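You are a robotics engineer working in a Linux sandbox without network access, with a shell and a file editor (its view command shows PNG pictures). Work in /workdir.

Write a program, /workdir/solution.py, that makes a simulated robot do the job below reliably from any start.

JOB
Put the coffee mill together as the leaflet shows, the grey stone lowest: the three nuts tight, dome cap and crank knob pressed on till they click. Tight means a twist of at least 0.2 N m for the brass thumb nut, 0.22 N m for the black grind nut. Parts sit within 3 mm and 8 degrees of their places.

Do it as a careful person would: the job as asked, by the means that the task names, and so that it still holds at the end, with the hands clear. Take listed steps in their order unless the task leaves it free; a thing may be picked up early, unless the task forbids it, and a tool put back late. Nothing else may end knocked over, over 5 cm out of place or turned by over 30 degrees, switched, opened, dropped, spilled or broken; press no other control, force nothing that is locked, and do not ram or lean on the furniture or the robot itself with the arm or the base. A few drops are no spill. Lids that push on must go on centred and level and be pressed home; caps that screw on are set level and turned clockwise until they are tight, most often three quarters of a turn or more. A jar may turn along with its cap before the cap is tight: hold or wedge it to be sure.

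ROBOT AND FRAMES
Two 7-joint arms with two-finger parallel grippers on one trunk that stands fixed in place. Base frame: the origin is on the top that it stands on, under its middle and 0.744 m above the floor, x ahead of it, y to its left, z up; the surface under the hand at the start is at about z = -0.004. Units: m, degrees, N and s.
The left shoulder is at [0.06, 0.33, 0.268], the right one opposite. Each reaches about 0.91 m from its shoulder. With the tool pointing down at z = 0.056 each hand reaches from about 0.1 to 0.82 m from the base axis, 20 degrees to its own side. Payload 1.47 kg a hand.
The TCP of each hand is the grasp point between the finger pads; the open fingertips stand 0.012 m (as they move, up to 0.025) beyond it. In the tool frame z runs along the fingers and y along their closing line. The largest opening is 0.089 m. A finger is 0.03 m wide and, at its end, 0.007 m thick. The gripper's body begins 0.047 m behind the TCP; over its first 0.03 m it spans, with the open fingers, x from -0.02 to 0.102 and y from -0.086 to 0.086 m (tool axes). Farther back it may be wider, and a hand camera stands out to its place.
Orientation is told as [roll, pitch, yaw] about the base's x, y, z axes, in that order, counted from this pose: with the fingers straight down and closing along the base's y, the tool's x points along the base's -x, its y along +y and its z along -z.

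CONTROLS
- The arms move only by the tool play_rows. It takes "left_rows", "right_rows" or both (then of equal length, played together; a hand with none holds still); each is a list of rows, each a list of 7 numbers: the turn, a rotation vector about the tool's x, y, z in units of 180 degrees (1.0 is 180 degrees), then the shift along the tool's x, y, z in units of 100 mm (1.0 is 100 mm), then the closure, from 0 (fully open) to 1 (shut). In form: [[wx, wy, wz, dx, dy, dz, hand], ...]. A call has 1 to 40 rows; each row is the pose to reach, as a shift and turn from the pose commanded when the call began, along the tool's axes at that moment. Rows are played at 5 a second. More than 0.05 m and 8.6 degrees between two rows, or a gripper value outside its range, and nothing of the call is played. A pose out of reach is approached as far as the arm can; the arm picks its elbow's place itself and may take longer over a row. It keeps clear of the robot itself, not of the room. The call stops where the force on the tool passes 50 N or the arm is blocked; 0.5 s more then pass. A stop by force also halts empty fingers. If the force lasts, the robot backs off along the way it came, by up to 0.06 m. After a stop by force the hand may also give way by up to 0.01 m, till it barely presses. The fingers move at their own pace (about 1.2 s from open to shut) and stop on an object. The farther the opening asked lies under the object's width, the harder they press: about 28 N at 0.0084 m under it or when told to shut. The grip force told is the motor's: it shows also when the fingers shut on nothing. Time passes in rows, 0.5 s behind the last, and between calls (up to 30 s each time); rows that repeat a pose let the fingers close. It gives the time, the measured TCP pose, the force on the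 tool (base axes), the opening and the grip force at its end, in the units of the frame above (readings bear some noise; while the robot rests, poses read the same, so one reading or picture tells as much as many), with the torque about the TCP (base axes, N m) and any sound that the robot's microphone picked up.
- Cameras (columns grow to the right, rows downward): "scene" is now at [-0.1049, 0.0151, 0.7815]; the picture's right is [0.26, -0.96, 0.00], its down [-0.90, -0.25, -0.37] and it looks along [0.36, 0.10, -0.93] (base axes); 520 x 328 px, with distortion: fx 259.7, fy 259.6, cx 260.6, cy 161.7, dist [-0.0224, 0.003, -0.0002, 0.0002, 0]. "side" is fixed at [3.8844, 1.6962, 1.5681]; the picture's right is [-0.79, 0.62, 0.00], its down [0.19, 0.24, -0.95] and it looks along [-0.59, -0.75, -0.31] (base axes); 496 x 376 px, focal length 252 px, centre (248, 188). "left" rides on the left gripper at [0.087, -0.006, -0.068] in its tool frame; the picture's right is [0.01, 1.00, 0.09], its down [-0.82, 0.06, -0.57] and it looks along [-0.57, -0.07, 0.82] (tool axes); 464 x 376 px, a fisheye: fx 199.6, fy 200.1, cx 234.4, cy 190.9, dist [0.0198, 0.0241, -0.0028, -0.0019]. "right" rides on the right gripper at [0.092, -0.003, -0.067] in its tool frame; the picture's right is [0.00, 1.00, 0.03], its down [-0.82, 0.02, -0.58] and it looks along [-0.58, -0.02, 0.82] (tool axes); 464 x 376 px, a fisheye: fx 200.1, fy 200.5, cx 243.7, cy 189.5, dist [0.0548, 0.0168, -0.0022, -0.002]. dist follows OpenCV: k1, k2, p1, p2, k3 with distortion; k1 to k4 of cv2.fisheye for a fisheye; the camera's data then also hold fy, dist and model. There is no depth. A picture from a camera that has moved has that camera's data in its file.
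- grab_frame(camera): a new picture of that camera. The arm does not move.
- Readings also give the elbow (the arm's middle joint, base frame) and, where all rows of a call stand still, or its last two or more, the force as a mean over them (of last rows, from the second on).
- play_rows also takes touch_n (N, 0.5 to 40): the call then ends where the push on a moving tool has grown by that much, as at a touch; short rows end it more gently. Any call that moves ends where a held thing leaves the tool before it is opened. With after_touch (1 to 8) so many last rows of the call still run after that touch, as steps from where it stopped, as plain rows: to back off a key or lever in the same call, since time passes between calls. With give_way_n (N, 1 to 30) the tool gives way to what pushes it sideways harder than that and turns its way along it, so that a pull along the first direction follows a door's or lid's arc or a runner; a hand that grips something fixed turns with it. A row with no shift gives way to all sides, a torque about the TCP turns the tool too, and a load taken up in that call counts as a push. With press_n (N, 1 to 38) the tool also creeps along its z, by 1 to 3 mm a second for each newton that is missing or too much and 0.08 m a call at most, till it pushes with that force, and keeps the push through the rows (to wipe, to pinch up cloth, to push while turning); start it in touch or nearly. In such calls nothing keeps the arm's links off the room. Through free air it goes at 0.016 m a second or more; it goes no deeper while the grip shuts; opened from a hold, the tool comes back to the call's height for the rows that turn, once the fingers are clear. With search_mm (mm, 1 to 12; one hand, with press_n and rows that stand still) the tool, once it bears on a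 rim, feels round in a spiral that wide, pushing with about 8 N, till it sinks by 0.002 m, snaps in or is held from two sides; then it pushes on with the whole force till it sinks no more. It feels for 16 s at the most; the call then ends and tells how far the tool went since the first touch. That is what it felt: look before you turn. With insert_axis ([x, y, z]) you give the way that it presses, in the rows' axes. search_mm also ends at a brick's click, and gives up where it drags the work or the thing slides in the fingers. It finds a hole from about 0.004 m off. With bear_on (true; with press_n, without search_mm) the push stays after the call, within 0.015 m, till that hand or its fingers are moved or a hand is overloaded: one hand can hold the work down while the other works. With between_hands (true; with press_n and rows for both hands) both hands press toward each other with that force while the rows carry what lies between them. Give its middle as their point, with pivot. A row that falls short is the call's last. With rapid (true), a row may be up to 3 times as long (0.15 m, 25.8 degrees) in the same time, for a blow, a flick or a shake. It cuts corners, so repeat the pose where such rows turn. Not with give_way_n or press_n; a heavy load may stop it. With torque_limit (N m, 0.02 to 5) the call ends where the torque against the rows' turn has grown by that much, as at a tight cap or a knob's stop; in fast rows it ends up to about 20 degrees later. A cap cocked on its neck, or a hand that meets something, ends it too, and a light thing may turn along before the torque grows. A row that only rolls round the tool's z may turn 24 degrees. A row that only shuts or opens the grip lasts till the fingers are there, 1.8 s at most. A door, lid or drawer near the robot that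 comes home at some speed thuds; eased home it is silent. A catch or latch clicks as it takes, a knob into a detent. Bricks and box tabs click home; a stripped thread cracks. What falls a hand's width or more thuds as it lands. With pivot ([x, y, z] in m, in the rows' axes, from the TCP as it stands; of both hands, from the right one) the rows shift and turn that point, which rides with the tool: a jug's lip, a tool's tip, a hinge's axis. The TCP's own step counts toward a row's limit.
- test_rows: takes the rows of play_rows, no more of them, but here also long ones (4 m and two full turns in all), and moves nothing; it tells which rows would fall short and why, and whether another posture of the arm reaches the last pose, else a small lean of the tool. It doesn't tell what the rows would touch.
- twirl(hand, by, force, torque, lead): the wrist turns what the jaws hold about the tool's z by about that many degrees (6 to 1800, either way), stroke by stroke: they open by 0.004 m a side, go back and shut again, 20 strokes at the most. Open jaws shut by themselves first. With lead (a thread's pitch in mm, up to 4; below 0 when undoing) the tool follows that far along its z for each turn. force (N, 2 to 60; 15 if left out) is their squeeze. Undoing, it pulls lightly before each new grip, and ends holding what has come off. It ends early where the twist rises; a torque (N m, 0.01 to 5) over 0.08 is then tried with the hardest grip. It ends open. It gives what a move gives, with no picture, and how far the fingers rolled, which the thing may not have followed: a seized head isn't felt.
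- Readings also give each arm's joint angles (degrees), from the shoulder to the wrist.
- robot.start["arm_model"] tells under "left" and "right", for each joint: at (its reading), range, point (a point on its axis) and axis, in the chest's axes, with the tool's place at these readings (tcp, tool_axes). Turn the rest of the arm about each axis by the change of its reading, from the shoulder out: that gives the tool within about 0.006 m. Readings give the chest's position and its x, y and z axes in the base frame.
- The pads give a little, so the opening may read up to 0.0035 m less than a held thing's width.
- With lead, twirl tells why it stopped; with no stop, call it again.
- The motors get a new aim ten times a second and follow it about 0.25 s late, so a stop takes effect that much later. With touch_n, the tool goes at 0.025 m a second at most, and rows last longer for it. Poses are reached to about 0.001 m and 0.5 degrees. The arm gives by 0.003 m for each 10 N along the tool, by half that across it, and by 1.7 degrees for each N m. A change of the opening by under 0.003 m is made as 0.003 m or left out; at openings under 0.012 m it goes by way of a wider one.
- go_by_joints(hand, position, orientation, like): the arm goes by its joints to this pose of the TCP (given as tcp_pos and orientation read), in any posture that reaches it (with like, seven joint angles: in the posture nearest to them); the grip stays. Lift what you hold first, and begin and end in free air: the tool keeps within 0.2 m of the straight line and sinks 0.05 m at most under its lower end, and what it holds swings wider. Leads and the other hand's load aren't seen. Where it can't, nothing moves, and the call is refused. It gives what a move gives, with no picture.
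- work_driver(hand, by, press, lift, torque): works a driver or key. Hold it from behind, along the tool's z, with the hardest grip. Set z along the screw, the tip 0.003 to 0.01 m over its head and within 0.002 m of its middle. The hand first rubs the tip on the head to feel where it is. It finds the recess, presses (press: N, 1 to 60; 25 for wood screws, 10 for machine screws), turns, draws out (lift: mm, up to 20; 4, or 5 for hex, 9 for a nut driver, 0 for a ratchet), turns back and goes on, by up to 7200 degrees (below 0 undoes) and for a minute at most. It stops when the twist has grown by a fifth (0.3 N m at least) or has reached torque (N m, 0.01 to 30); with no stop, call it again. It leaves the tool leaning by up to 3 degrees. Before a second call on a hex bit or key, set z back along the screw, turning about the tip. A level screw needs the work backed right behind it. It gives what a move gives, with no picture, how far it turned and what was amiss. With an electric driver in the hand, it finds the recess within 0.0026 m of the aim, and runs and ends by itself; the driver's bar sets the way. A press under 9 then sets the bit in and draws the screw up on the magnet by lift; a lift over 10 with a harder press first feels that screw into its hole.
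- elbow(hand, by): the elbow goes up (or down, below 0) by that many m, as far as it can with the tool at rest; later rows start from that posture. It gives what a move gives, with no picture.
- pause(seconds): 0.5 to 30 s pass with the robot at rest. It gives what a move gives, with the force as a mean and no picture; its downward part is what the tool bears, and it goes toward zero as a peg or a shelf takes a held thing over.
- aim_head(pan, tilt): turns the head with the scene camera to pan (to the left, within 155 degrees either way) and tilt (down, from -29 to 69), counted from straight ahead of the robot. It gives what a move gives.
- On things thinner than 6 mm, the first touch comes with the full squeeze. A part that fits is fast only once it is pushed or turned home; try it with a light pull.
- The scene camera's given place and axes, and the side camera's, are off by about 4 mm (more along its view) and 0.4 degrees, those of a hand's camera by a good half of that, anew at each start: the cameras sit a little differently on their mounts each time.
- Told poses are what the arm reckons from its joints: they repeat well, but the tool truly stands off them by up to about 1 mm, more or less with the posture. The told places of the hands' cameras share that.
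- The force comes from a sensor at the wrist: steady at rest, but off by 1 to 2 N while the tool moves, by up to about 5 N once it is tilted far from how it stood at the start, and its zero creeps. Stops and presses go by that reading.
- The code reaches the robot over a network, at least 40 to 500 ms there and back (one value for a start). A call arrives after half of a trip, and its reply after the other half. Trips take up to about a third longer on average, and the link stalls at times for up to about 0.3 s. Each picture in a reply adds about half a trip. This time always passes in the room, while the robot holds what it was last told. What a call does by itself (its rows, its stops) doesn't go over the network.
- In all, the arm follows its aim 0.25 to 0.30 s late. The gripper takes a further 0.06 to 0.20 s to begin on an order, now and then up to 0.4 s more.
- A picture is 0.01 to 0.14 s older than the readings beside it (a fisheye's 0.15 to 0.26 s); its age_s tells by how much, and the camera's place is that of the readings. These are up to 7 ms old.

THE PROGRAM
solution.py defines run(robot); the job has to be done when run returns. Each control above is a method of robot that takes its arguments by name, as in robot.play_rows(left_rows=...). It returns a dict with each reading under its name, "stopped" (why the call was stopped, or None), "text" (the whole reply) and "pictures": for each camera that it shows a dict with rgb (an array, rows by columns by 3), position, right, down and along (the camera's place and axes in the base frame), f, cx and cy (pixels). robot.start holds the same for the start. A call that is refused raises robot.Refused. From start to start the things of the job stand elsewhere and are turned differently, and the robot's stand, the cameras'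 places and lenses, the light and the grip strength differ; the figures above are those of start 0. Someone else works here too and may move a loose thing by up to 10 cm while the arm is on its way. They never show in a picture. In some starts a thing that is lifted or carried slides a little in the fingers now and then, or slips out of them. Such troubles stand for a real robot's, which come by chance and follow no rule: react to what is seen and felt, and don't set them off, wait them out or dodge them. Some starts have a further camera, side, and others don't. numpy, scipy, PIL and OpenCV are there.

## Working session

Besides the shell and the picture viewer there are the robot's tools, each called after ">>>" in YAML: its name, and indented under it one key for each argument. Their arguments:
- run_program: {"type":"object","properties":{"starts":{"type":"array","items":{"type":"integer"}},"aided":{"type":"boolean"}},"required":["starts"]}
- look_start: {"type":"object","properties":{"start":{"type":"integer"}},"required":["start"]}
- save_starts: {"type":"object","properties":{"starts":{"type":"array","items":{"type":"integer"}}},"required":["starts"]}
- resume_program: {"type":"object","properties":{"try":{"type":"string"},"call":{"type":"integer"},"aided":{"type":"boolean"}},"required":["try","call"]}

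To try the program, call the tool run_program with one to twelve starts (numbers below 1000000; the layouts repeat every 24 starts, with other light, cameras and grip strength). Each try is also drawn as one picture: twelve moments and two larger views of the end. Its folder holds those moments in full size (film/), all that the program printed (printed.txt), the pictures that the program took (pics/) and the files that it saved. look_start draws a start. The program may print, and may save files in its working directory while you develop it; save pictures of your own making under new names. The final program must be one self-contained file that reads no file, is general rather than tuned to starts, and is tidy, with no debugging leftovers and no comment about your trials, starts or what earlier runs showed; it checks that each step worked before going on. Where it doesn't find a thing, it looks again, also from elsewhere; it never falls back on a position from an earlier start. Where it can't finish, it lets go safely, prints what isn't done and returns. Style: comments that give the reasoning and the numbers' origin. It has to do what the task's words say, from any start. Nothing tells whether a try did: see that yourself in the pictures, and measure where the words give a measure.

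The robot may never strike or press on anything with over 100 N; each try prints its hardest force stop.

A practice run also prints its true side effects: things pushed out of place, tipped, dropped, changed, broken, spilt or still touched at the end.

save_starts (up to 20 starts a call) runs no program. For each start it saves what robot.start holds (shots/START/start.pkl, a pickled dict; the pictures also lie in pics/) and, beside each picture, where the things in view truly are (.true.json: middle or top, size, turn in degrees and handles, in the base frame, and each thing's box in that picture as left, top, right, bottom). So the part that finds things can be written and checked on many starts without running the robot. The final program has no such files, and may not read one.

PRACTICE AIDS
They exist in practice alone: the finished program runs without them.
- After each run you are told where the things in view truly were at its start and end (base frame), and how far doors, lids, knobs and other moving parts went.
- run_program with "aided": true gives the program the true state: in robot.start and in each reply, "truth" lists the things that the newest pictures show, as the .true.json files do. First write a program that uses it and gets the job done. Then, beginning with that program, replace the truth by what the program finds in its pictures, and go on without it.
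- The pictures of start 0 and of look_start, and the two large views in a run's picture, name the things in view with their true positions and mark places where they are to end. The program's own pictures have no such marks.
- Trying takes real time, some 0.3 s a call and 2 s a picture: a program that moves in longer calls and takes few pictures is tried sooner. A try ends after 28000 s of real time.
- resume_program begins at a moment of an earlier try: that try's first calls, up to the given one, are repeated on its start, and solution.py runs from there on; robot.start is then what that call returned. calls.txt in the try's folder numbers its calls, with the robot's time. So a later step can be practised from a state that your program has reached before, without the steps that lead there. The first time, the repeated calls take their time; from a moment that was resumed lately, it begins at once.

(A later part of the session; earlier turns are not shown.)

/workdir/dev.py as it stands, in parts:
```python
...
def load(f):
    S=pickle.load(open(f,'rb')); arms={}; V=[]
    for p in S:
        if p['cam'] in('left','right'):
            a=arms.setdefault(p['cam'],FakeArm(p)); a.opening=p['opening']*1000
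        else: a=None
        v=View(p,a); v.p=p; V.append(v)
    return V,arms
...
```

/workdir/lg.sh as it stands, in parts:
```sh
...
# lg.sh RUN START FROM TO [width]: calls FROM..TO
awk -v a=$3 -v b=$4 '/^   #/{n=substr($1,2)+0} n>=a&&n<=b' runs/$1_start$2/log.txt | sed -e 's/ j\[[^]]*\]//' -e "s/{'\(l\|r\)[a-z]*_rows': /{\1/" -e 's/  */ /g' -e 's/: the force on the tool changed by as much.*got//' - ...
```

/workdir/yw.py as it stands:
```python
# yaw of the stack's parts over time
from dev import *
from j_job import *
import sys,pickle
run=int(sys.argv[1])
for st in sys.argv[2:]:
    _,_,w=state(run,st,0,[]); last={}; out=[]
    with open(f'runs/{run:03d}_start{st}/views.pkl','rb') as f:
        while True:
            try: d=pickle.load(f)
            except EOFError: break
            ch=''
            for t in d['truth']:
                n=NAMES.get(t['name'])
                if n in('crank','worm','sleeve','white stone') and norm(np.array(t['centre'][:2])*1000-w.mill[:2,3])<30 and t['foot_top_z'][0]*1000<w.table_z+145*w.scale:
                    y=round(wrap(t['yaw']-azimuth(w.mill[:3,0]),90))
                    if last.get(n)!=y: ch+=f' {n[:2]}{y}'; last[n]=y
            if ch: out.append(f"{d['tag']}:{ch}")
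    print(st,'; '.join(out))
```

```bash
cd /workdir && n=$(grep -n "TROUBLE put drawer" runs/036_start227/log.txt | head -1 | cut -d: -f1); sed -n "$((n+9)),$((n+14))p" runs/036_start227/log.txt | sed 's/ r[0-9]* / /; s/ T\[[^]]*\]//; s/ j\[[^]]*\]//' | cut -c1-300; grep -o "] stopped.*" runs/036_start227/log.txt | sed 's/[0-9.]\+/N/g' | cut -c1-110 | sort | uniq -c | sort -rn | head; sed -n 320,340p runs/036_start227/calls.txt | cut -c1-100 | head -3;  grep -n " [5-9][0-9]\(\.[0-9]\)\? N" runs/036_start227/log.txt runs/036_start227/calls.txt | cut -c1-500
```

```text
   #337 t492.8 play_rows {'right_rows': 4} p[168.7  23.9  59. ] o[  0.3  49.3 -44.9] w59.2 g26.0 F[-0.7  0.4 -1. ] 
   #338 t494.8 play_rows {'right_rows': 9, 'touch_n': 3} p[169.   23.3  42.9] o[  0.3  49.2 -44.8] w59.2 g26.9 F[-0.4  0.6 -1. ] stopped in row 6 (right hand): the force on the tool changed by as much as was asked; the commanded pose now lies on the row's line, as far along as the tool got
   #339 t496.2 play_rows {'right_rows': 1} p[168.6  23.4  43.8] o[  0.3  49.2 -44.8] w70.0 g0.0 F[-0.5  0.5 -0.4] 
   #340 t497.8 play_rows {'right_rows': 4} p[168.2  23.2  98.7] o[  0.3  49.2 -44.8] w70.0 g0.1 F[-0.4  0.7 -0.3] 
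PLAN drawer right mount 1.5 [ 73.82 372.86  28.59  61.18 -25.  ] [ 72.45 557.53  38.05 -76.78 -25.  ]
   #345 t500.8 go_by_joints {'position': [0.16, 0.03, 0.08], 'orientation': [0.0, 25.0, -45.0]} p[164.   28.3  83.3] o[ -0.2  25.  -44.9] w70.0 g0.1 F[-0.1  0.1 -0.4] 
      9 ] stopped in row N (left hand): the force on the tool changed by as much as was asked; the commanded pose now 
      6 ] stopped in row N (right hand): the force on the tool changed by as much as was asked; the commanded pose now
      2 ] stopped in row N (left hand): the torque grew by the amount asked; the commanded pose is now the measured on
320 465.4 s play_rows
321 467.1 s play_rows
322 467.5 s test_rows
runs/036_start227/log.txt:804:   #884 t1329.3 r1389 play_rows {'right_rows': 3, 'press_n': 6, 'search_mm': 3, 'insert_axis': [-0.0, -0.0, 1.0]} p[350.6 192.9 185.1] o[   0.1    0.  -119.7] w23.2 g26.6 F[-0.3  0.2  1.4] T[-0.04 -0.03  0.02] j[60, 27, 2, 88, -1, 65, 1] the right tool went since the first touch: [0.0001, 0.0003, 0.0001] | stops so far: 1, the hardest at 89 N | stopped in row 3 (right hand): the force on the tool passed its limit at 89 N (the readings are from after the stop); the c
runs/036_start227/log.txt:807:   #885 t1330.7 r1391 play_rows {'right_rows': 1} p[350.5 192.9 185. ] o[   0.1    0.  -119.7] w35.6 g0.0 F[-0.2  0.2 -0.1] T[-0.05 -0.03  0.02] j[60, 27, 2, 88, -1, 65, 1] stops so far: 1, the hardest at 89 N
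runs/036_start227/log.txt:808:   #886 t1332.3 r1392 play_rows {'right_rows': 4} p[350.4 192.  240.6] o[   0.1    0.2 -119.7] w35.6 g0.1 F[-0.2  0.   0.1] T[-0.02 -0.03  0.02] j[59, 25, 2, 82, -1, 73, 1] stops so far: 1, the hardest at 89 N
runs/036_start227/log.txt:811:   #890 t1334.5 r1394 play_rows {'right_rows': 1} p[350.3 192.  249.6] o[   0.1    0.1 -119.7] w35.6 g0.0 F[-0.1  0.1  0. ] T[-0.03 -0.01  0.02] j[59, 25, 2, 81, -1, 74, 1] stops so far: 1, the hardest at 89 N
runs/036_start227/log.txt:812:   #891 t1336.0 r1395 go_by_joints {'position': [0.43, 0.0, 0.25], 'orientation': [0.0, 0.0, -120.0]} p[427.4   2.4 249.1] o[   0.     0.1 -119.9] w35.6 g0.0 F[-0.3 -0.4  0.3] T[-0.01 -0.02  0.01] j[45, 4, -3, 109, 0, 67, -18] stops so far: 1, the hardest at 89 N
runs/036_start227/log.txt:813:   #892 t1338.2 r1396 play_rows {'right_rows': 7} p[427.7   4.2  78.7] o[   0.    -0.2 -120.1] w35.6 g0.0 F[-0.1  0.2  0.3] T[-0.05 -0.02  0.02] j[44, 17, -2, 121, 0, 42, -18] stops so far: 1, the hardest at 89 N
runs/036_start227/log.txt:816:   #895 t1340.9 r1398 play_rows {'right_rows': 1} p[427.5   2.5  74.3] o[   0.1   -0.2 -120.1] w35.6 g0.1 F[-0.1  0.1  0.2] T[-0.04 -0.02  0.02] j[44, 18, -2, 122, 0, 41, -18] stops so far: 1, the hardest at 89 N
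runs/036_start227/log.txt:817:   #896 t1343.8 r1400 play_rows {'right_rows': 11, 'touch_n': 5} p[427.4   3.4  24.1] o[   0.1   -0.2 -120.1] w35.6 g0.0 F[-0.4 -0.1  0.2] T[-0.01 -0.07  0.03] j[41, 24, 1, 122, -1, 34, -17] stops so far: 1, the hardest at 89 N
runs/036_start227/log.txt:820:   #899 t1347.2 r1403 play_rows {'right_rows': 1} p[427.5   3.2  24.2] o[   0.1   -0.2 -120.1] w16.7 g26.9 F[-0.2 -0.2  0.4] T[ 0.01 -0.04  0.03] j[41, 24, 1, 122, -1, 34, -17] stops so far: 1, the hardest at 89 N
runs/036_start227/log.txt:822:   #900 t1348.8 r1405 play_rows {'right_rows': 4} p[427.2   3.1  53.8] o[   0.1   -0.2 -120.1] w16.7 g27.3 F[ 0.1 -0.1  0. ] T[-0.02  0.02  0.01] j[41, 20, 1, 122, -1, 38, -17] stops so far: 1, the hardest at 89 N
runs/036_start227/log.txt:823:   #902 t1351.6 r1408 play_rows {'right_rows': 8} p[427.5   2.7 252.7] o[   0.1   -0.2 -120.1] w16.7 g26.3 F[-0.3  0.1 -0.2] T[-0.03 -0.04  0.02] j[40, 4, 2, 108, 0, 68, -18] stops so far: 1, the hardest at 89 N
runs/036_start227/log.txt:824:   #903 t1353.9 r1410 go_by_joints {'position': [0.35, 0.19, 0.25], 'orientation': [0.0, -0.2, -105.05]} p[350.8 191.7 252. ] o[   0.1   -0.1 -105. ] w16.7 g26.8 F[-0.2 -0.1  0. ] T[ 0.   -0.03  0.02] j[59, 25, 2, 80, -1, 75, -14] stops so far: 1, the hardest at 89 N
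runs/036_start227/log.txt:825:   #904 t1355.6 r1412 play_rows {'right_rows': 1} p[350.  192.7 241.5] o[   0.1   -0.1 -105. ] w16.7 g26.7 F[-0.2  0.   0.3] T[-0.01 -0.04  0.02] j[59, 25, 2, 82, -1, 74, -13] stops so far: 1, the hardest at 89 N
runs/036_start227/log.txt:829:   #907 t1358.5 r1416 play_rows {'right_rows': 1} p[350.2 192.9 233.6] o[   0.1   -0.1 -105. ] w16.7 g26.9 F[-0.3  0.1  0.3] T[-0.03 -0.04  0.03] j[59, 25, 2, 82, -1, 72, -13] stops so far: 1, the hardest at 89 N
runs/036_start227/log.txt:830:   #908 t1361.2 r1419 play_rows {'right_rows': 10, 'touch_n': 4} p[350.6 192.5 199.1] o[   0.1   -0.1 -105. ] w16.7 g26.7 F[-0.5 -0.2  0.3] T[-0.01 -0.06  0.03] j[59, 26, 3, 87, -1, 67, -13] stops so far: 1, the hardest at 89 N | stopped in row 10 (right hand): the force on the tool changed by as much as was asked; the commanded pose now lies on the row's line, as far along as the tool got
runs/036_start227/log.txt:831:   #909 t1366.7 r1434 play_rows {'right_rows': 3, 'press_n': 6, 'search_mm': 3, 'insert_axis': [0.0, -0.0, 1.0]} p[350.  191.2 190.3] o[   0.2    0.8 -105. ] w16.7 g26.9 F[-0.2  0.3  0.8] T[-0.04 -0.04  0.02] j[59, 26, 3, 89, -1, 64, -13] the right tool went since the first touch: [-0.0005, -0.0011, 0.0] | stops so far: 1, the hardest at 89 N | stopped in row 3 (right hand): it sank and bears again, or is held from two sides; the commanded pose is now the measured o
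runs/036_start227/log.txt:834:   #910 t1368.0 r1437 play_rows {'right_rows': 1} p[350.  191.1 190.2] o[   0.2    0.8 -104.9] w26.8 g0.0 F[-0.3  0.   0.1] T[-0.03 -0.03  0.02] j[59, 26, 3, 90, -1, 64, -13] stops so far: 1, the hardest at 89 N
runs/036_start227/log.txt:835:   #911 t1369.7 r1438 play_rows {'right_rows': 4} p[349.8 191.4 245. ] o[   0.2    0.9 -104.9] w26.8 g0.1 F[-0.1  0.2  0.1] T[-0.05 -0.02  0.02] j[58, 24, 3, 83, -2, 72, -13] stops so far: 1, the hardest at 89 N
runs/036_start227/log.txt:837:   #914 t1371.3 r1439 play_rows {'right_rows': 1} p[349.5 191.4 250.3] o[   0.2    0.9 -104.9] w26.8 g0.0 F[-0.2 -0.1  0.2] T[ 0.01 -0.02  0.02] j[58, 24, 3, 82, -2, 73, -13] stops so far: 1, the hardest at 89 N
runs/036_start227/log.txt:838:   #915 t1372.5 r1440 go_by_joints {'position': [0.35, 0.14, 0.25], 'orientation': [0.0, 0.0, -120.0]} p[350.3 141.7 255.3] o[   0.1    0.  -120.2] w26.8 g0.0 F[-0.3  0.   0.2] T[-0.02 -0.05  0.02] j[57, 15, 1, 93, 0, 72, -1] stops so far: 1, the hardest at 89 N
runs/036_start227/log.txt:839:   #916 t1374.3 r1441 play_rows {'right_rows': 1} p[350.2 142.4 255.2] o[   0.1   -0.1 -120. ] w88.7 g0.0 F[-0.2  0.   0.1] T[-0.01 -0.02  0.03] j[58, 16, 1, 93, 0, 72, -1] stops so far: 1, the hardest at 89 N
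runs/036_start227/log.txt:841:   #921 t1379.2 r1446 go_by_joints {'position': [0.35, 0.14, 0.25], 'orientation': [0.0, 0.0, 150.0]} p[350.3 142.5 254.9] o[  0.1  -0.1 149.7] w88.7 g0.1 F[-0.3  0.2  0.1] T[-0.04 -0.04  0.03] j[60, 16, -2, 93, 1, 72, 88] stops so far: 1, the hardest at 89 N
runs/036_start227/log.txt:844:   #926 t1382.9 r1449 go_by_joints {'position': [0.36, 0.11, 0.25], 'orientation': [0.0, 0.0, 150.0]} p[355.7 112.1 249.8] o[  0.   -0.1 149.9] w88.7 g0.0 F[-0.2  0.1  0.1] T[-0.04 -0.03  0.03] j[58, 11, -3, 100, 1, 69, 86] stops so far: 1, the hardest at 89 N
runs/036_start227/log.txt:845:   #927 t1384.9 r1450 play_rows {'right_rows': 1} p[355.8 112.4 249.9] o[  0.   -0.1 149.9] w22.0 g0.1 F[-0.1  0.2  0.1] T[-0.04 -0.02  0.02] j[58, 11, -3, 99, 1, 69, 86] stops so far: 1, the hardest at 89 N
runs/036_start227/log.txt:846:   #928 t1386.0 r1451 play_rows {'right_rows': 2} p[355.4 112.5 203.4] o[  0.1  -0.1 149.9] w22.0 g0.1 F[-0.3  0.   0.3] T[-0.02 -0.05  0.03] j[58, 13, -2, 105, 1, 62, 86] stops so far: 1, the hardest at 89 N
runs/036_start227/log.txt:847:   #929 t1387.8 r1452 play_rows {'right_rows': 5, 'touch_n': 4} p[355.7 112.  182.7] o[  0.1  -0.1 149.9] w22.0 g0.0 F[-0.2  0.   0.3] T[-0.03 -0.04  0.02] j[58, 14, -2, 107, 1, 59, 86] stops so far: 1, the hardest at 89 N
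runs/036_start227/log.txt:848:   #930 t1389.4 r1455 play_rows {'right_rows': 1} p[355.2 112.4 182.6] o[  0.1  -0.1 149.9] w6.5 g26.6 F[-0.3  0.1  0.2] T[-0.03 -0.03  0.03] j[58, 14, -2, 107, 1, 59, 86] stops so far: 1, the hardest at 89 N
runs/036_start227/log.txt:849:   #931 t1391.2 r1460 play_rows {'right_rows': 5, 'touch_n': 4} p[346.5 112.  183.1] o[  0.    0.  149.8] w6.5 g26.8 F[ 0.7 -0.1  0.3] T[ 0.   -0.04 -0.03] j[59, 13, -2, 108, 0, 59, 87] stops so far: 1, the hardest at 89 N
runs/036_start227/log.txt:850:   #932 t1392.6 r1462 play_rows {'right_rows': 1} p[346.3 112.2 182.9] o[  0.   -0.1 149.8] w22.0 g0.0 F[0.  0.1 0.1] T[-0.03 -0.01  0.03] j[59, 13, -2, 108, 0, 59, 87] stops so far: 1, the hardest at 89 N
runs/036_start227/log.txt:851:   #933 t1394.2 r1463 play_rows {'right_rows': 4} p[346.3 111.7 237.3] o[  0.   -0.1 149.8] w22.0 g0.1 F[-0.4  0.1  0. ] T[-0.03 -0.07  0.01] j[58, 10, -1, 102, 0, 67, 87] stops so far: 1, the hardest at 89 N
runs/036_start227/log.txt:852:   #936 t1395.9 r1464 play_rows {'right_rows': 1} p[346.3 111.5 250.5] o[  0.   -0.1 149.8] w22.0 g0.0 F[-0.2  0.2 -0.1] T[-0.04 -0.02  0.02] j[58, 10, -1, 101, 0, 69, 87] stops so far: 1, the hardest at 89 N
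runs/036_start227/log.txt:853:   #937 t1397.1 r1465 go_by_joints {'position': [0.35, 0.14, 0.25], 'orientation': [0.0, 0.0, 150.0]} p[353.8 142.7 255.3] o[  0.1  -0.1 149.8] w22.0 g0.0 F[-0.1  0.2  0.2] T[-0.04 -0.02  0.02] j[59, 16, -1, 92, 0, 72, 88] stops so far: 1, the hardest at 89 N
runs/036_start227/log.txt:854:   #938 t1399.0 r1466 play_rows {'right_rows': 1} p[353.8 142.7 255. ] o[  0.   -0.1 149.8] w88.7 g0.0 F[ 0.   0.1 -0.1] T[-0.02  0.    0.02] j[59, 16, -1, 92, 0, 72, 88] stops so far: 1, the hardest at 89 N
runs/036_start227/log.txt:856:   #943 t1403.9 r1470 go_by_joints {'position': [0.35, 0.14, 0.25], 'orientation': [0.0, 0.0, -120.0]} p[353.7 142.6 255.7] o[   0.     0.  -119.9] w88.7 g0.1 F[-0.2  0.   0.1] T[-0.02 -0.03  0.02] j[56, 16, 2, 92, -1, 72, -2] stops so far: 1, the hardest at 89 N
runs/036_start227/log.txt:859:   #948 t1407.6 r1473 go_by_joints {'position': [0.35, 0.11, 0.25], 'orientation': [0.0, 0.0, -120.0]} p[346.4 112.1 250.8] o[   0.    0. -120.] w88.7 g0.0 F[-0.5  0.3  0.3] T[-0.06 -0.06  0.02] j[55, 10, 2, 101, 0, 69, -3] stops so far: 1, the hardest at 89 N
runs/036_start227/log.txt:860:   #949 t1409.6 r1475 play_rows {'right_rows': 1} p[346.2 112.2 250.1] o[   0.    -0.1 -120. ] w22.9 g0.0 F[-0.2  0.1  0.2] T[-0.02 -0.04  0.03] j[55, 10, 2, 101, 0, 69, -3] stops so far: 1, the hardest at 89 N
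runs/036_start227/log.txt:861:   #950 t1410.8 r1476 play_rows {'right_rows': 2} p[346.3 111.6 202.5] o[   0.    -0.1 -120. ] w22.9 g0.1 F[-0.1  0.3  0.4] T[-0.04 -0.02  0.03] j[55, 12, 2, 106, -1, 62, -2] stops so far: 1, the hardest at 89 N
runs/036_start227/log.txt:862:   #951 t1412.6 r1477 play_rows {'right_rows': 5, 'touch_n': 4} p[346.4 112.  182.3] o[   0.    -0.1 -120. ] w22.9 g0.1 F[-0.2  0.2  0.3] T[-0.04 -0.03  0.03] j[55, 13, 3, 108, -1, 59, -2] stops so far: 1, the hardest at 89 N
runs/036_start227/log.txt:863:   #952 t1414.2 r1480 play_rows {'right_rows': 1} p[346.4 111.9 182.3] o[   0.    -0.1 -120. ] w6.5 g27.3 F[-0.3  0.2  0.3] T[-0.05 -0.06  0.02] j[55, 13, 3, 108, -1, 59, -2] stops so far: 1, the hardest at 89 N
runs/036_start227/log.txt:864:   #953 t1415.5 r1484 play_rows {'right_rows': 3, 'touch_n': 4} p[350.4 111.9 182. ] o[   0.    -0.1 -119.9] w6.5 g26.5 F[-0.7  0.7  0.2] T[-0.03  0.    0.05] j[54, 14, 2, 108, -1, 59, -3] stops so far: 1, the hardest at 89 N
runs/036_start227/log.txt:865:   #954 t1416.9 r1486 play_rows {'right_rows': 1} p[350.4 112.  183. ] o[   0.     0.  -119.9] w22.0 g0.0 F[-0.3  0.1  0.3] T[-0.03 -0.04  0.03] j[54, 14, 2, 108, -1, 59, -3] stops so far: 1, the hardest at 89 N
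runs/036_start227/log.txt:866:   #955 t1418.5 r1487 play_rows {'right_rows': 4} p[350.4 112.  238. ] o[   0.    -0.1 -120. ] w22.0 g0.1 F[0.  0.2 0.2] T[-0.04 -0.01  0.02] j[54, 11, 3, 102, -1, 67, -3] stops so far: 1, the hardest at 89 N
runs/036_start227/log.txt:867:   #958 t1420.2 r1489 go_by_joints {'position': [0.35, 0.14, 0.25], 'orientation': [0.0, 0.0, -120.0]} p[348.1 142.1 254.9] o[   0.    -0.1 -119.9] w22.0 g0.1 F[-0.3  0.   0. ] T[-0.01 -0.04  0.02] j[55, 15, 4, 93, -1, 72, -1] stops so far: 1, the hardest at 89 N
runs/036_start227/log.txt:868:   #959 t1422.2 r1490 play_rows {'right_rows': 1} p[347.7 142.3 254.9] o[   0.    -0.1 -119.9] w88.7 g0.2 F[-0.1  0.   0.2] T[-0.02 -0.02  0.03] j[55, 15, 4, 93, -1, 72, -1] stops so far: 1, the hardest at 89 N
runs/036_start227/log.txt:870:   #964 t1427.2 r1494 go_by_joints {'position': [0.35, 0.14, 0.25], 'orientation': [0.0, 0.0, 150.0]} p[347.8 142.2 254.8] o[ -0.1  -0.1 150.1] w88.7 g0.1 F[-0.4 -0.1  0.1] T[ 0.   -0.06  0.02] j[62, 15, -4, 93, 1, 71, 88] stops so far: 1, the hardest at 89 N
runs/036_start227/log.txt:874:   #970 t1432.4 r1499 go_by_joints {'position': [0.45, -0.19, 0.25], 'orientation': [0.0, -0.0, 150.0]} p[ 454.6 -186.2  246.4] o[ -0.2  -0.2 150.1] w88.7 g0.0 F[-0.3  0.2  0.2] T[-0.04 -0.05  0.02] j[19, -10, 1, 125, 0, 65, 50] stops so far: 1, the hardest at 89 N
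runs/036_start227/log.txt:875:   #971 t1433.9 r1500 play_rows {'right_rows': 1} p[ 454.8 -185.8  246.2] o[ -0.1  -0.1 150.2] w58.0 g0.1 F[-0.2  0.   0.2] T[-0.02 -0.04  0.02] j[19, -10, 1, 125, 0, 65, 50] stops so far: 1, the hardest at 89 N
runs/036_start227/log.txt:876:   #972 t1436.1 r1501 play_rows {'right_rows': 7} p[ 454.9 -185.7   78.4] o[ -0.1  -0.2 150.2] w58.0 g0.0 F[-0.2  0.2  0.5] T[-0.03 -0.04  0.02] j[18, 5, 2, 138, 0, 36, 50] stops so far: 1, the hardest at 89 N
runs/036_start227/log.txt:879:   #975 t1438.8 r1504 play_rows {'right_rows': 1} p[ 454.8 -185.3   73.3] o[ -0.1  -0.1 150.2] w58.0 g0.1 F[-0.4  0.1  0.1] T[-0.03 -0.06  0.02] j[19, 6, 2, 139, 0, 36, 50] stops so far: 1, the hardest at 89 N
runs/036_start227/log.txt:880:   #976 t1441.8 r1506 play_rows {'right_rows': 11, 'touch_n': 5} p[ 454.5 -185.9   23.1] o[ -0.1  -0.1 150.2] w58.0 g0.1 F[-0.2  0.1  0.2] T[-0.03 -0.03  0.03] j[19, 14, 1, 140, 0, 27, 50] stops so far: 1, the hardest at 89 N
runs/036_start227/log.txt:883:   #979 t1445.1 r1510 play_rows {'right_rows': 1} p[ 454.4 -185.9   23.3] o[ -0.1  -0.1 150.2] w36.7 g27.2 F[-0.3  0.1  0.3] T[-0.05 -0.03  0.02] j[19, 14, 1, 140, 0, 27, 50] stops so far: 1, the hardest at 89 N
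runs/036_start227/log.txt:885:   #980 t1446.8 r1511 play_rows {'right_rows': 4} p[ 454.6 -185.8   53.3] o[ -0.1  -0.1 150.2] w36.7 g27.1 F[-0.4  0.  -0.3] T[-0.01 -0.05  0.01] j[18, 9, 2, 139, 0, 32, 50] stops so far: 1, the hardest at 89 N
< truncated lines 65-181 >
....1    0.2 -179.9] w88.7 g0.0 F[-0.8  0.7 -0.2] T[-0.09 -0.09 -0.02] j[32, -25, 1, 137, 0, 68, 32] stops so far: 1, the hardest at 89 N
runs/036_start227/log.txt:1025:   #1119 t1682.1 r1805 play_rows {'left_rows': 1} p[350.9 142.3 254.8] o[   0.1    0.2 -179.9] w88.7 g0.0 F[-0.5  0.7 -0.2] T[-0.09 -0.05 -0.02] j[32, -25, 1, 137, 0, 68, 32] stops so far: 1, the hardest at 89 N
runs/036_start227/log.txt:1027:   #1124 t1687.0 r1809 go_by_joints {'position': [0.35, 0.14, 0.25], 'orientation': [0.0, 0.0, 90.0]} p[351.1 142.3 255. ] o[ 0.1  0.2 90.1] w88.7 g0.0 F[-0.5  0.5 -0.1] T[-0.08 -0.06 -0.02] j[33, -25, 0, 137, 0, 68, -57] stops so far: 1, the hardest at 89 N
runs/036_start227/log.txt:1030:   #1128 t1692.3 r1814 go_by_joints {'position': [0.39, 0.47, 0.25], 'orientation': [0.0, 0.0, 165.0]} p[394.9 471.7 255. ] o[  0.    0.1 165. ] w88.7 g0.2 F[-0.2  1.   0.1] T[-0.14 -0.04 -0.02] j[-22, -22, -1, 134, 0, 68, -38] stops so far: 1, the hardest at 89 N
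runs/036_start227/log.txt:1031:   #1129 t1694.4 r1815 go_by_joints {'position': [0.13, 0.7, 0.28], 'orientation': [0.0, 0.0, -120.0]} p[132.3 704.4 280.5] o[   0.2    0.1 -120.1] w88.7 g0.0 F[-0.7  1.  -0.1] T[-0.15 -0.1  -0.03] j[-77, -19, -2, 127, 0, 72, -19] stops so far: 1, the hardest at 89 N
runs/036_start227/log.txt:1032:   #1130 t1697.2 r1817 go_by_joints {'position': [-0.22, 0.61, 0.42], 'orientation': [0.0, 0.0, -45.0]} p[-221.9  613.4  420. ] o[  0.2  -0.2 -44.9] w88.7 g0.0 F[-0.4  0.7  0. ] T[-0.1  -0.04  0.  ] j[-130, -12, -4, 98, -1, 94, 1] stops so far: 1, the hardest at 89 N
runs/036_start227/log.txt:1034:   #1134 t1700.9 r1820 go_by_joints {'position': [0.14, -0.73, 0.27], 'orientation': [0.0, -8.33, 125.82]} p[ 143.4 -726.3  264.4] o[ -0.2  -8.2 125.7] w47.5 g0.1 F[-0.5  0.   0.2] T[-0.02 -0.08  0.02] j[-76, -7, -1, 118, -3, 77, -21] stops so far: 1, the hardest at 89 N
runs/036_start227/log.txt:1035:   #1135 t1703.1 r1821 go_by_joints {'position': [0.44, -0.48, 0.08], 'orientation': [0.0, -16.67, -153.36]} p[ 442.4 -476.4   84.1] o[   0.1  -16.7 -153.2] w47.5 g0.0 F[-0.2 -0.1  0.3] T[ 0.02 -0.06  0.02] j[-16, 10, 0, 129, -14, 54, -33] stops so far: 1, the hardest at 89 N
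runs/036_start227/log.txt:1036:   #1136 t1706.0 r1823 go_by_joints {'position': [0.4, -0.09, 0.08], 'orientation': [0.0, -25.0, -72.53]} p[394.6 -87.1  83.8] o[  0.  -24.9 -72.6] w47.5 g0.0 F[-0.6  0.   0.6] T[ 0.06 -0.04  0.06] j[47, 11, -1, 129, -27, 55, -43] stops so far: 1, the hardest at 89 N
runs/036_start227/log.txt:1039:   #1139 t1709.0 r1826 play_rows {'right_rows': 1} p[396.9 -89.   79.2] o[ -0.1 -24.9 -73.8] w47.5 g0.0 F[-0.9  0.2  0.7] T[ 0.04 -0.07  0.07] j[46, 12, -1, 129, -26, 55, -42] stops so far: 1, the hardest at 89 N
runs/036_start227/log.txt:1040:   #1140 t1712.0 r1828 play_rows {'right_rows': 10, 'touch_n': 5} p[397.  -88.7  29.3] o[  0.  -24.9 -73.8] w47.5 g0.1 F[-0.6  0.1  0.7] T[ 0.04 -0.05  0.06] j[46, 19, -1, 129, -29, 48, -39] stops so far: 1, the hardest at 89 N
runs/036_start227/log.txt:1043:   #1143 t1715.2 r1831 play_rows {'right_rows': 1} p[396.9 -88.6  29.4] o[  0.  -24.9 -73.8] w29.2 g27.2 F[-0.6  0.1  0.7] T[ 0.05 -0.06  0.06] j[46, 19, -1, 129, -29, 48, -39] stops so far: 1, the hardest at 89 N
runs/036_start227/log.txt:1045:   #1144 t1716.6 r1833 play_rows {'right_rows': 3} p[396.  -89.   59.1] o[  0.  -24.9 -73.8] w29.2 g26.5 F[-0.7  0.1  0.5] T[ 0.05 -0.06  0.05] j[46, 15, 0, 129, -28, 52, -41] stops so far: 1, the hardest at 89 N
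runs/036_start227/log.txt:1046:   #1146 t1718.1 r1834 play_rows {'right_rows': 1} p[396.9 -88.6  79.1] o[  0.  -24.9 -73.8] w29.2 g26.9 F[-0.9  0.   0.4] T[ 0.04 -0.07  0.07] j[46, 12, 0, 129, -27, 55, -42] stops so far: 1, the hardest at 89 N
runs/036_start227/log.txt:1047:   #1147 t1719.4 r1836 go_by_joints {'position': [0.41, -0.09, 0.08], 'orientation': [0.0, -13.86, -101.82]} p[407.8 -88.1  82.8] o[   0.2  -13.7 -101.9] w29.2 g26.9 F[-0.7 -0.3  0.5] T[ 0.07 -0.09  0.04] j[41, 11, -2, 127, -11, 52, -32] stops so far: 1, the hardest at 89 N
runs/036_start227/log.txt:1048:   #1148 t1721.5 r1838 go_by_joints {'position': [0.42, -0.09, 0.08], 'orientation': [0.0, -2.71, -129.85]} p[417.  -87.9  84. ] o[   0.    -2.8 -129.7] w29.2 g27.0 F[-0.3  0.   0.2] T[-0.01 -0.04  0.03] j[38, 8, -4, 133, 0, 42, -16] stops so far: 1, the hardest at 89 N
runs/036_start227/log.txt:1049:   #1149 t1723.1 r1840 go_by_joints {'position': [0.43, -0.09, 0.08], 'orientation': [0.0, 8.43, -157.88]} p[426.8 -88.6  84.7] o[  -0.1    8.5 -158. ] w29.2 g26.6 F[-0.7  0.4  0.4] T[-0.07 -0.07  0.01] j[40, 4, -6, 142, -3, 26, 14] stops so far: 1, the hardest at 89 N
runs/036_start227/log.txt:1050:   #1150 t1725.2 r1842 go_by_joints {'position': [0.44, -0.09, 0.08], 'orientation': [0.0, 19.57, 174.09]} p[438.4 -88.9  83.9] o[  0.   19.5 174.2] w29.2 g26.7 F[-0.6  0.5  0.9] T[-0.03 -0.01 -0.01] j[44, 4, -10, 144, -35, 21, 71] stops so far: 1, the hardest at 89 N
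runs/036_start227/log.txt:1051:   #1151 t1727.1 r1844 go_by_joints {'position': [0.45, -0.09, 0.08], 'orientation': [0.0, 30.71, 146.06]} p[448.8 -89.9  84.3] o[  0.1  30.8 146.2] w29.2 g27.5 F[-1.1  0.9  0.7] T[-0.04 -0.05  0.01] j[45, 9, -4, 135, -51, 39, 117] stops so far: 1, the hardest at 89 N
runs/036_start227/log.txt:1052:   #1152 t1728.6 r1845 go_by_joints {'position': [0.46, -0.09, 0.09], 'orientation': [0.0, 41.86, 118.03]} p[459.7 -91.2  90.1] o[  0.2  42.1 118.3] w29.2 g26.8 F[-1.   0.5  0.8] T[ 0.06 -0.03  0.07] j[51, 22, -3, 118, -43, 64, 137] stops so far: 1, the hardest at 89 N
runs/036_start227/log.txt:1053:   #1153 t1730.3 r1847 go_by_joints {'position': [0.47, -0.09, 0.09], 'orientation': [0.0, 53.0, 90.0]} p[470.2 -93.1  89.6] o[ 0.  53.1 90. ] w29.2 g26.4 F[-1.3 -0.1  0.7] T[ 0.13 -0.07  0.15] j[48, 41, -2, 90, -32, 92, 148] stops so far: 1, the hardest at 89 N
runs/036_start227/log.txt:1054:   #1154 t1731.5 r1848 play_rows {'right_rows': 2} p[470.2 -92.6  60.7] o[-0.1 53.  90.1] w29.2 g26.9 F[-1.5  0.   0.7] T[ 0.12 -0.09  0.16] j[48, 44, -2, 90, -32, 90, 150] stops so far: 1, the hardest at 89 N
runs/036_start227/log.txt:1058:   #1157 t1734.3 r1851 play_rows {'right_rows': 1} p[470.  -92.7  55.2] o[-0.1 53.  90.1] w29.2 g27.6 F[-1.5  0.1  0.5] T[ 0.09 -0.09  0.16] j[48, 45, -2, 90, -32, 89, 150] stops so far: 1, the hardest at 89 N
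runs/036_start227/log.txt:1059:   #1158 t1737.0 r1854 play_rows {'right_rows': 9, 'touch_n': 3} p[469.8 -92.7  28.4] o[ 0.  53.  90.1] w29.2 g27.1 F[-1.5  0.1  1.2] T[ 0.12 -0.06  0.13] j[48, 48, -2, 89, -32, 87, 151] stops so far: 1, the hardest at 89 N | stopped in row 9 (right hand): the force on the tool changed by as much as was asked; the commanded pose now lies on the row's line, as far along as the tool got
runs/036_start227/log.txt:1060:   #1159 t1738.2 r1855 play_rows {'right_rows': 1} p[469.8 -92.7  28.4] o[ 0.  53.  90.1] w40.0 g0.1 F[-1.2  0.1  0.7] T[ 0.1  -0.07  0.13] j[48, 48, -2, 89, -32, 87, 151] stops so far: 1, the hardest at 89 N
runs/036_start227/log.txt:1061:   #1160 t1739.8 r1856 play_rows {'right_rows': 4} p[469.4 -92.7  83.8] o[ 0.  53.  90.1] w40.0 g0.0 F[-1.3  0.1  0.7] T[ 0.09 -0.08  0.14] j[49, 41, -2, 90, -32, 91, 148] stops so far: 1, the hardest at 89 N
runs/036_start227/log.txt:1063:   #1164 t1742.0 r1858 play_rows {'right_rows': 1} p[470.3 -92.5  91.1] o[ 0.  53.  90.1] w40.0 g0.0 F[-1.1  0.3  0.8] T[ 0.1  -0.07  0.12] j[49, 41, -2, 90, -32, 92, 148] stops so far: 1, the hardest at 89 N
runs/036_start227/log.txt:1064:   #1165 t1743.6 r1859 go_by_joints {'position': [0.47, -0.1, 0.09], 'orientation': [0.0, 26.5, 105.0]} p[ 470.2 -101.4   90.8] o[  0.1  26.5 105.3] w40.0 g0.0 F[-0.7  0.1  0.4] T[ 0.04 -0.05  0.06] j[37, 19, 2, 117, -29, 59, 132] stops so far: 1, the hardest at 89 N
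runs/036_start227/log.txt:1065:   #1166 t1745.4 r1860 go_by_joints {'position': [0.47, -0.11, 0.1], 'orientation': [0.0, -0.0, 120.0]} p[ 470.  -109.8   97.9] o[ -0.2   0.1 119.9] w40.0 g0.0 F[-0.5  0.1  0.3] T[-0.01 -0.08  0.03] j[25, 10, 3, 128, -1, 42, 89] stops so far: 1, the hardest at 89 N
runs/036_start227/log.txt:1066:   #1167 t1746.8 r1861 play_rows {'right_rows': 1} p[ 469.8 -109.8   97.8] o[ -0.1   0.2 119.9] w50.0 g0.0 F[-0.4  0.2  0.2] T[-0.03 -0.05  0.03] j[25, 10, 3, 128, -1, 42, 89] stops so far: 1, the hardest at 89 N
runs/036_start227/log.txt:1069:   #1170 t1749.5 r1863 play_rows {'right_rows': 1} p[ 470.1 -109.7   92.5] o[ -0.1   0.2 119.9] w50.0 g0.1 F[-0.4  0.   0.5] T[-0.01 -0.05  0.02] j[25, 11, 3, 128, -1, 41, 89] stops so far: 1, the hardest at 89 N
runs/036_start227/log.txt:1070:   #1171 t1752.4 r1865 play_rows {'right_rows': 11, 'touch_n': 5} p[ 470.  -109.5   43. ] o[ -0.1   0.2 119.9] w50.0 g0.0 F[-0.4 -0.1  0.4] T[ 0.01 -0.06  0.03] j[25, 17, 3, 130, -2, 33, 90] stops so far: 1, the hardest at 89 N
runs/036_start227/log.txt:1073:   #1174 t1755.9 r1869 play_rows {'right_rows': 1} p[ 469.9 -109.5   42.9] o[ -0.1   0.2 119.9] w29.2 g27.0 F[-0.4  0.   0.4] T[ 0.01 -0.06  0.03] j[25, 17, 3, 130, -2, 33, 90] stops so far: 1, the hardest at 89 N
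runs/036_start227/log.txt:1075:   #1175 t1757.5 r1870 play_rows {'right_rows': 4} p[ 469.4 -109.8   72.9] o[ -0.1   0.2 119.9] w29.2 g26.7 F[-0.4  0.1  0.1] T[-0.01 -0.06  0.02] j[25, 13, 3, 129, -1, 38, 89] stops so far: 1, the hardest at 89 N
runs/036_start227/log.txt:1076:   #1177 t1759.9 r1873 play_rows {'right_rows': 7} p[ 469.7 -109.8  238.5] o[ -0.1   0.2 119.9] w29.2 g26.8 F[-0.5  0.2  0.1] T[-0.04 -0.08  0.03] j[25, -1, 4, 117, 0, 64, 88] stops so far: 1, the hardest at 89 N
runs/036_start227/log.txt:1077:   #1178 t1762.7 r1876 go_by_joints {'position': [0.34, 0.11, 0.24], 'orientation': [0.0, 0.2, -120.05]} p[343.2 112.6 238.4] o[  -0.1    0.2 -120.1] w29.2 g26.8 F[-0.4 -0.1  0.1] T[ 0.02 -0.06  0.03] j[56, 10, 2, 103, 0, 67, -2] stops so far: 1, the hardest at 89 N
runs/036_start227/log.txt:1078:   #1179 t1763.7 r1877 play_rows {'right_rows': 1} p[343.3 112.2 227.9] o[  -0.1    0.2 -120.2] w29.2 g26.7 F[-0.3  0.   0.4] T[ 0.   -0.05  0.04] j[56, 10, 2, 104, 0, 65, -2] stops so far: 1, the hardest at 89 N
runs/036_start227/log.txt:1082:   #1182 t1766.5 r1881 play_rows {'right_rows': 1} p[343.1 112.  219.4] o[  -0.1    0.2 -120.3] w29.2 g26.8 F[-0.4  0.1  0.2] T[-0.02 -0.06  0.03] j[56, 11, 2, 105, 0, 64, -2] stops so far: 1, the hardest at 89 N
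runs/036_start227/log.txt:1083:   #1183 t1768.2 r1884 play_rows {'right_rows': 6, 'touch_n': 4} p[343.4 113.  211.4] o[  -0.1    0.2 -120.3] w29.2 g27.0 F[-0.4  0.2  0.2] T[ 0.   -0.05  0.03] j[56, 11, 2, 106, 0, 63, -2] stops so far: 1, the hardest at 89 N | stopped in row 4 (right hand): the force on the tool changed by as much as was asked; the commanded pose now lies on the row's line, as far along as the tool got
runs/036_start227/log.txt:1084:   #1184 t1775.9 r1902 play_rows {'right_rows': 3, 'press_n': 6, 'search_mm': 3, 'insert_axis': [-0.0, 0.0, 1.0]} p[344.4 114.6 196.8] o[   0.1   -0.2 -120.8] w29.2 g26.6 F[-0.7  0.2  2.3] T[ 0.02 -0.08  0.02] j[55, 13, 2, 106, -1, 61, -1] the right tool went since the first touch: [0.0008, 0.0014, 0.0001] | stops so far: 1, the hardest at 89 N | stopped in row 3 (right hand): it sank and bears again, or is held from two sides; the commanded pose is now the measure
runs/036_start227/log.txt:1087:   #1185 t1777.3 r1904 play_rows {'right_rows': 1} p[344.3 114.4 196.3] o[   0.2   -0.2 -120.8] w39.6 g0.0 F[-0.6  0.   0.3] T[ 0.01 -0.08  0.03] j[55, 13, 2, 106, -1, 61, -1] stops so far: 1, the hardest at 89 N
runs/036_start227/log.txt:1088:   #1188 t1779.1 r1905 play_rows {'right_rows': 2} p[343.4 113.9 239.1] o[   0.2   -0.2 -120.7] w39.6 g0.1 F[-0.5  0.1  0.1] T[-0.02 -0.07  0.03] j[55, 11, 3, 102, -1, 68, -1] stops so far: 1, the hardest at 89 N
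runs/036_start227/log.txt:1089:   #1189 t1780.1 r1905 go_by_joints {'position': [0.34, 0.11, 0.24], 'orientation': [0.0, 0.0, -120.0]} p[343.2 112.5 239. ] o[   0.2   -0.2 -120.2] w39.6 g0.0 F[-0.6  0.2  0.2] T[-0.03 -0.07  0.03] j[55, 10, 3, 102, -1, 68, -2] stops so far: 1, the hardest at 89 N
runs/036_start227/log.txt:1090:   #1190 t1781.7 r1906 play_rows {'right_rows': 1} p[343.2 112.5 238.9] o[   0.2   -0.2 -120.2] w0.0 g21.5 F[-0.5  0.3  0.4] T[-0.04 -0.06  0.03] j[55, 10, 3, 102, -1, 68, -2] stops so far: 1, the hardest at 89 N
runs/036_start227/log.txt:1091:   #1191 t1782.7 r1907 play_rows {'right_rows': 1} p[343.5 112.9 229.4] o[   0.2   -0.2 -120.2] w0.0 g22.0 F[-0.4  0.1  0.3] T[-0.01 -0.06  0.04] j[55, 11, 3, 103, -1, 66, -2] stops so far: 1, the hardest at 89 N
runs/036_start227/log.txt:1092:   #1192 t1785.0 r1910 play_rows {'right_rows': 7, 'touch_n': 4} p[343.6 112.9 215.9] o[   0.2   -0.2 -120.2] w0.0 g20.9 F[-0.5  0.   1.3] T[-0.02 -0.05  0.03] j[55, 11, 3, 105, -1, 64, -2] stops so far: 1, the hardest at 89 N | stopped in row 7 (right hand): the force on the tool changed by as much as was asked; the commanded pose now lies on the row's line, as far along as the tool got
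runs/036_start227/log.txt:1093:   #1193 t1787.3 r1914 play_rows {'right_rows': 16, 'touch_n': 12} p[343.6 112.2 214.8] o[   0.2   -0.2 -120.2] w0.0 g22.0 F[-0.5 -0.8  1.9] T[-0.04 -0.03  0.03] j[55, 11, 3, 105, -1, 64, -2] heard: snap | stops so far: 1, the hardest at 89 N | stopped in row 7 (right hand): the force on the tool changed by as much as was asked; the commanded pose now lies on the row's line, as far along as the tool got
runs/036_start227/log.txt:1095:   #1194 t1788.9 r1916 play_rows {'right_rows': 4} p[343.3 112.3 269. ] o[   0.2   -0.2 -120.3] w0.0 g22.3 F[-0.8  0.   0.4] T[ 0.   -0.11  0.02] j[54, 10, 4, 98, -1, 72, -2] stops so far: 1, the hardest at 89 N
runs/036_start227/log.txt:1097:   #1196 t1791.9 r1918 go_by_joints {'position': [0.55, -0.25, 0.27], 'orientation': [0.0, 0.0, -168.75]} p[ 547.9 -249.2  269.9] o[   0.2    0.  -168.7] w0.0 g22.4 F[-0.5  0.1  0.1] T[-0.01 -0.07  0.02] j[12, 3, -3, 106, 0, 71, -2] stops so far: 1, the hardest at 89 N
runs/036_start227/log.txt:1098:   #1197 t1794.5 r1919 go_by_joints {'position': [0.42, -0.62, 0.27], 'orientation': [0.0, -0.0, 142.5]} p[ 421.1 -619.7  268.6] o[  0.2   0.1 142.7] w0.0 g22.0 F[-0.4  0.1  0.4] T[-0.02 -0.06  0.02] j[-39, -3, 0, 113, 0, 69, -1] stops so far: 1, the hardest at 89 N
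runs/036_start227/log.txt:1099:   #1198 t1796.4 r1921 go_by_joints {'position': [0.08, -0.76, 0.27], 'orientation': [0.0, 0.0, 93.75]} p[  83.1 -760.1  269.3] o[ 0.  -0.2 93.6] w0.0 g21.7 F[-0.4  0.2  0.4] T[-0.02 -0.04  0.02] j[-86, -9, -1, 120, 0, 69, 0] stops so far: 1, the hardest at 89 N
runs/036_start227/log.txt:1100:   #1199 t1799.0 r1922 go_by_joints {'position': [-0.22, -0.61, 0.42], 'orientation': [0.0, 0.0, 45.0]} p[-222.2 -613.9  419.5] o[ 0.2  0.1 45.1] w0.0 g21.2 F[-0.5  0.2  0.4] T[-0.03 -0.07  0.03] j[-130, -13, -4, 99, -1, 94, 1] stops so far: 1, the hardest at 89 N
```

```bash
cd /workdir; sed -n 796,806p runs/036_start227/log.txt | sed 's/ r[0-9]* / /; s/ T\[[^]]*\]//; s/ j\[[^]]*\]//; s/the force on the tool changed by as much.*/touch/' | cut -c1-420; echo; for f in runs/03[12456]_*/log.txt; do grep -B2 "^gap washer" $f | grep -q search_mm && echo "$f $(grep -B2 '^gap washer' $f | grep -o 'p\[[^]]*\]' | paste -sd' ') $(grep '^gap washer' $f | cut -c11- | paste -sd' ') $(grep -B1 '^gap washer' $f | grep -o 'hand): .\{30\}' | tail -1)"; done | cut -c6-220 | head -20
```

```text
   #877 t1318.8 go_by_joints {'position': [0.34, 0.09, 0.25], 'orientation': [0.0, 0.05, -74.93]} p[342.4  85.6 250.1] o[  0.2  -0.1 -74.8] w25.2 g27.0 F[-0.1  0.  -0.1] 
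   #878 t1320.8 go_by_joints {'position': [0.35, 0.19, 0.25], 'orientation': [0.0, 0.1, -119.85]} p[350.9 193.  249.4] o[   0.1    0.  -119.7] w25.2 g27.4 F[-0.1  0.2 -0.1] 
   #879 t1321.8 play_rows {'right_rows': 1} p[350.3 192.7 236.4] o[   0.1    0.1 -119.7] w25.2 g26.9 F[0.  0.  0.1] 
   #881 view 99 right put washer
inhand washer 0.65 [0. 0. 0. 0.] 0.65 [-0.75  1.05 -1.14  0.  ] 0.65
arrived washer w-0.2 err[-0.61  0.36 -0.58] yaw -65 lean 0/0 | was err[-0.61  0.36 -0.58] yaw -65 lean 0/0
   #882 t1324.5 play_rows {'right_rows': 1} p[350.4 193.2 227.4] o[   0.1    0.  -119.7] w25.2 g26.9 F[-0.2  0.1 -0.1] 
   #883 t1327.1 play_rows {'right_rows': 9, 'touch_n': 4} p[350.5 192.5 192.8] o[   0.1    0.  -119.7] w25.2 g27.1 F[-0.1  0.1  0.1] stopped in row 9 (right hand): touch
   #884 t1329.3 play_rows {'right_rows': 3, 'press_n': 6, 'search_mm': 3, 'insert_axis': [-0.0, -0.0, 1.0]} p[350.6 192.9 185.1] o[   0.1    0.  -119.7] w23.2 g26.6 F[-0.3  0.2  1.4] the right tool went since the first touch: [0.0001, 0.0003, 0.0001] | stops so far: 1, the hardest at 89 N | stopped in row 3 (right hand): the force on the tool passed its limit at 89 N (the readings are from after the stop); the comman
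gap washer 3 [ 0.    0.27 -2.05]
seated washer w-2.2

031_start150/log.txt p[345.5 216.1 171.2] p[345.3 215.  171.2] p[345.3 214.8 163.3]  3 [-0.2  -1.27  5.29]  3 [-0.2  -1.47 -2.61] hand): it sank and bears again, or is
031_start153/log.txt p[312.2 101.4 202.5] p[312.  102.1 170.5]  3 [-0.63  0.2  -3.26] hand): it sank and bears again, or is
032_start159/log.txt p[338.4 150.4 183.4] p[337.2 150.6 183.4] p[337.2 150.6 183.4] p[337.1 149.6 183.4] p[337.4 149.7 174.8]  3 [-0.78  0.6   5.9 ]  3 [-0.88 -0.4   5.9 ]  5 [-0.58 -0.3  -2.7 ] hand): it sank and b
034_start186/log.txt p[327.2 249.1 194. ] p[326.5 248.9 186.1]  3 [-0.85 -0.23 -2.52] hand): it sank and bears again, or is
034_start188/log.txt p[375.6 182.5 179.5] p[374.7 182.2 171.9]  3 [-0.32 -0.62 -2.85] hand): it sank and bears again, or is
034_start190/log.txt p[320.9 116.3 170.7] p[320.2 116.7 163.4]  3 [-0.42  0.25 -2.71] hand): it sank and bears again, or is
035_start195/log.txt p[377.6 155.8 217.5] p[376.6 156.1 182.5]  3 [-0.53 -0.7  -2.57] hand): it sank and bears again, or is
035_start199/log.txt p[265.7 149.3 167.3] p[265.6 148.4 159.7]  3 [-0.12 -1.09 -3.49] hand): it sank and bears again, or is
035_start200/log.txt p[389.8  -1.5 213.6] p[388.9  -2.  178.5]  3 [-0.89 -0.87 -2.89] hand): it sank and bears again, or is
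035_start201/log.txt p[313.  101.7 203. ] p[313.  101.9 170.8]  3 [-0.01  0.2  -3.33] hand): it sank and bears again, or is
035_start208/log.txt p[387.4 157.3 191.6] p[386.1 157.7 183.1]  3 [-0.77  0.41 -2.34] hand): it sank and bears again, or is
036_start216/log.txt p[188.2 150.9 194.2] p[187.1 150.5 187.1]  3 [-0.84 -0.34 -1.29] hand): it sank and bears again, or is
036_start222/log.txt p[345.1 215.9 170.5] p[344.1 216.1 163. ]  3 [-1.19 -0.03 -1.99] hand): it sank and bears again, or is
036_start226/log.txt p[261.9 101.2 186.3] p[261.  101.4 178. ]  3 [-0.96  0.06 -3.03] hand): it sank and bears again, or is
036_start227/log.txt p[350.5 192.5 192.8] p[350.6 192.9 185.1]  3 [ 0.    0.27 -2.05] hand): the force on the tool passed i
```

```bash
cd /workdir; ls start0/pics shots/0/pics | head -20 | paste -sd' '; python - <<'E'
import json,glob
d=json.load(open(glob.glob('/workdir/shots/0/pics/*scene*.true.json')[0]))
print(type(d), list(d)[:5] if isinstance(d,dict) else {k for t in d for k in t})
if isinstance(d,dict):
    for k,v in d.items(): print(k,str(v)[:200])
E
```

```text
shots/0/pics: 000_left.json 000_left.png 000_left.true.json 000_right.json 000_right.png 000_right.true.json 000_scene.json 000_scene.png 000_scene.true.json 000_side.json 000_side.png 000_side.true.json  start0/pics: 000_left.json 000_left.png 000_right.json 000_right.png 000_scene.json
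<class 'dict'> ['time_s', 'things']
time_s 0.0
things [{'name': 'grounds drawer', 'centre': [0.03, 0.137, 0.014], 'size': [0.059, 0.102, 0.035], 'yaw': -44.0, 'tilt': 0, 'foot_top_z': [-0.004, 0.031], 'box': [217, 189, 248, 224]}, {'name': 'grey bed ston
```

View /workdir/start0/pics/000_scene.png

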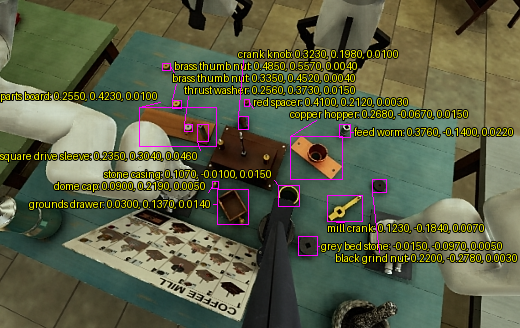

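```bash
cd /workdir && python yw.py 36 216 217 221 222 | sed 's/.*pick washer//' | cut -c1-260; for s in 217 221 222; do grep -B1 "^gap knob" runs/036_start$s/log.txt | sed 's/ r[0-9]* / /; s/ T\[[^]]*\]//; s/ j\[[^]]*\]//; s/{.*}//' | cut -c1-200 | head -4; done
```

```text
: cr4; crank: wh4; crank: sl3 wo3 cr2; crank: sl4 cr4; pick cap: wh0 sl-3 wo-5 cr-7
: cr5; crank: sl4 wo4 cr2; crank: wo5 cr4; pick cap: wh4 sl2 wo2 cr1
: sl4 cr3; pick cap: sl3 wo3 cr1
: sl5 cr5; crank: sl1 wo3 cr1; crank: sl4 cr4; pick cap: sl2 wo1 cr2
   #1337 t1961.1 play_rows  p[333.4 150.4 184.7] o[ -0.5  -0.1 119.5] w27.1 g27.3 F[0.9 0.1 1.7] the left tool went since the first touch: [0.001, -0.0002, -0.0004] | stopped in row 3 (left hand): it 
gap knob 3 [ 1.86 -0.7  -0.47]
   #1238 t1625.3 play_rows  p[ 393.1 -160.   182.8] o[  0.1   0.3 165.6] w26.8 g27.8 F[-1.4 -0.6  1. ] the right tool went since the first touch: [-0.0004, -0.0001, -0.0133] | stopped in row 3 (right 
gap knob 3 [ 0.44  0.35 -0.41]
   #1105 t1402.8 play_rows  p[345.4 143.4 173.7] o[  0.1  -0.2 119.7] w26.5 g27.4 F[-1.1  0.6  2.1] the left tool went since the first touch: [0.0005, 0.0001, -0.0127] | stopped in row 3 (left hand): 
gap knob 3 [ 1.41 -0.27  0.11]
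```

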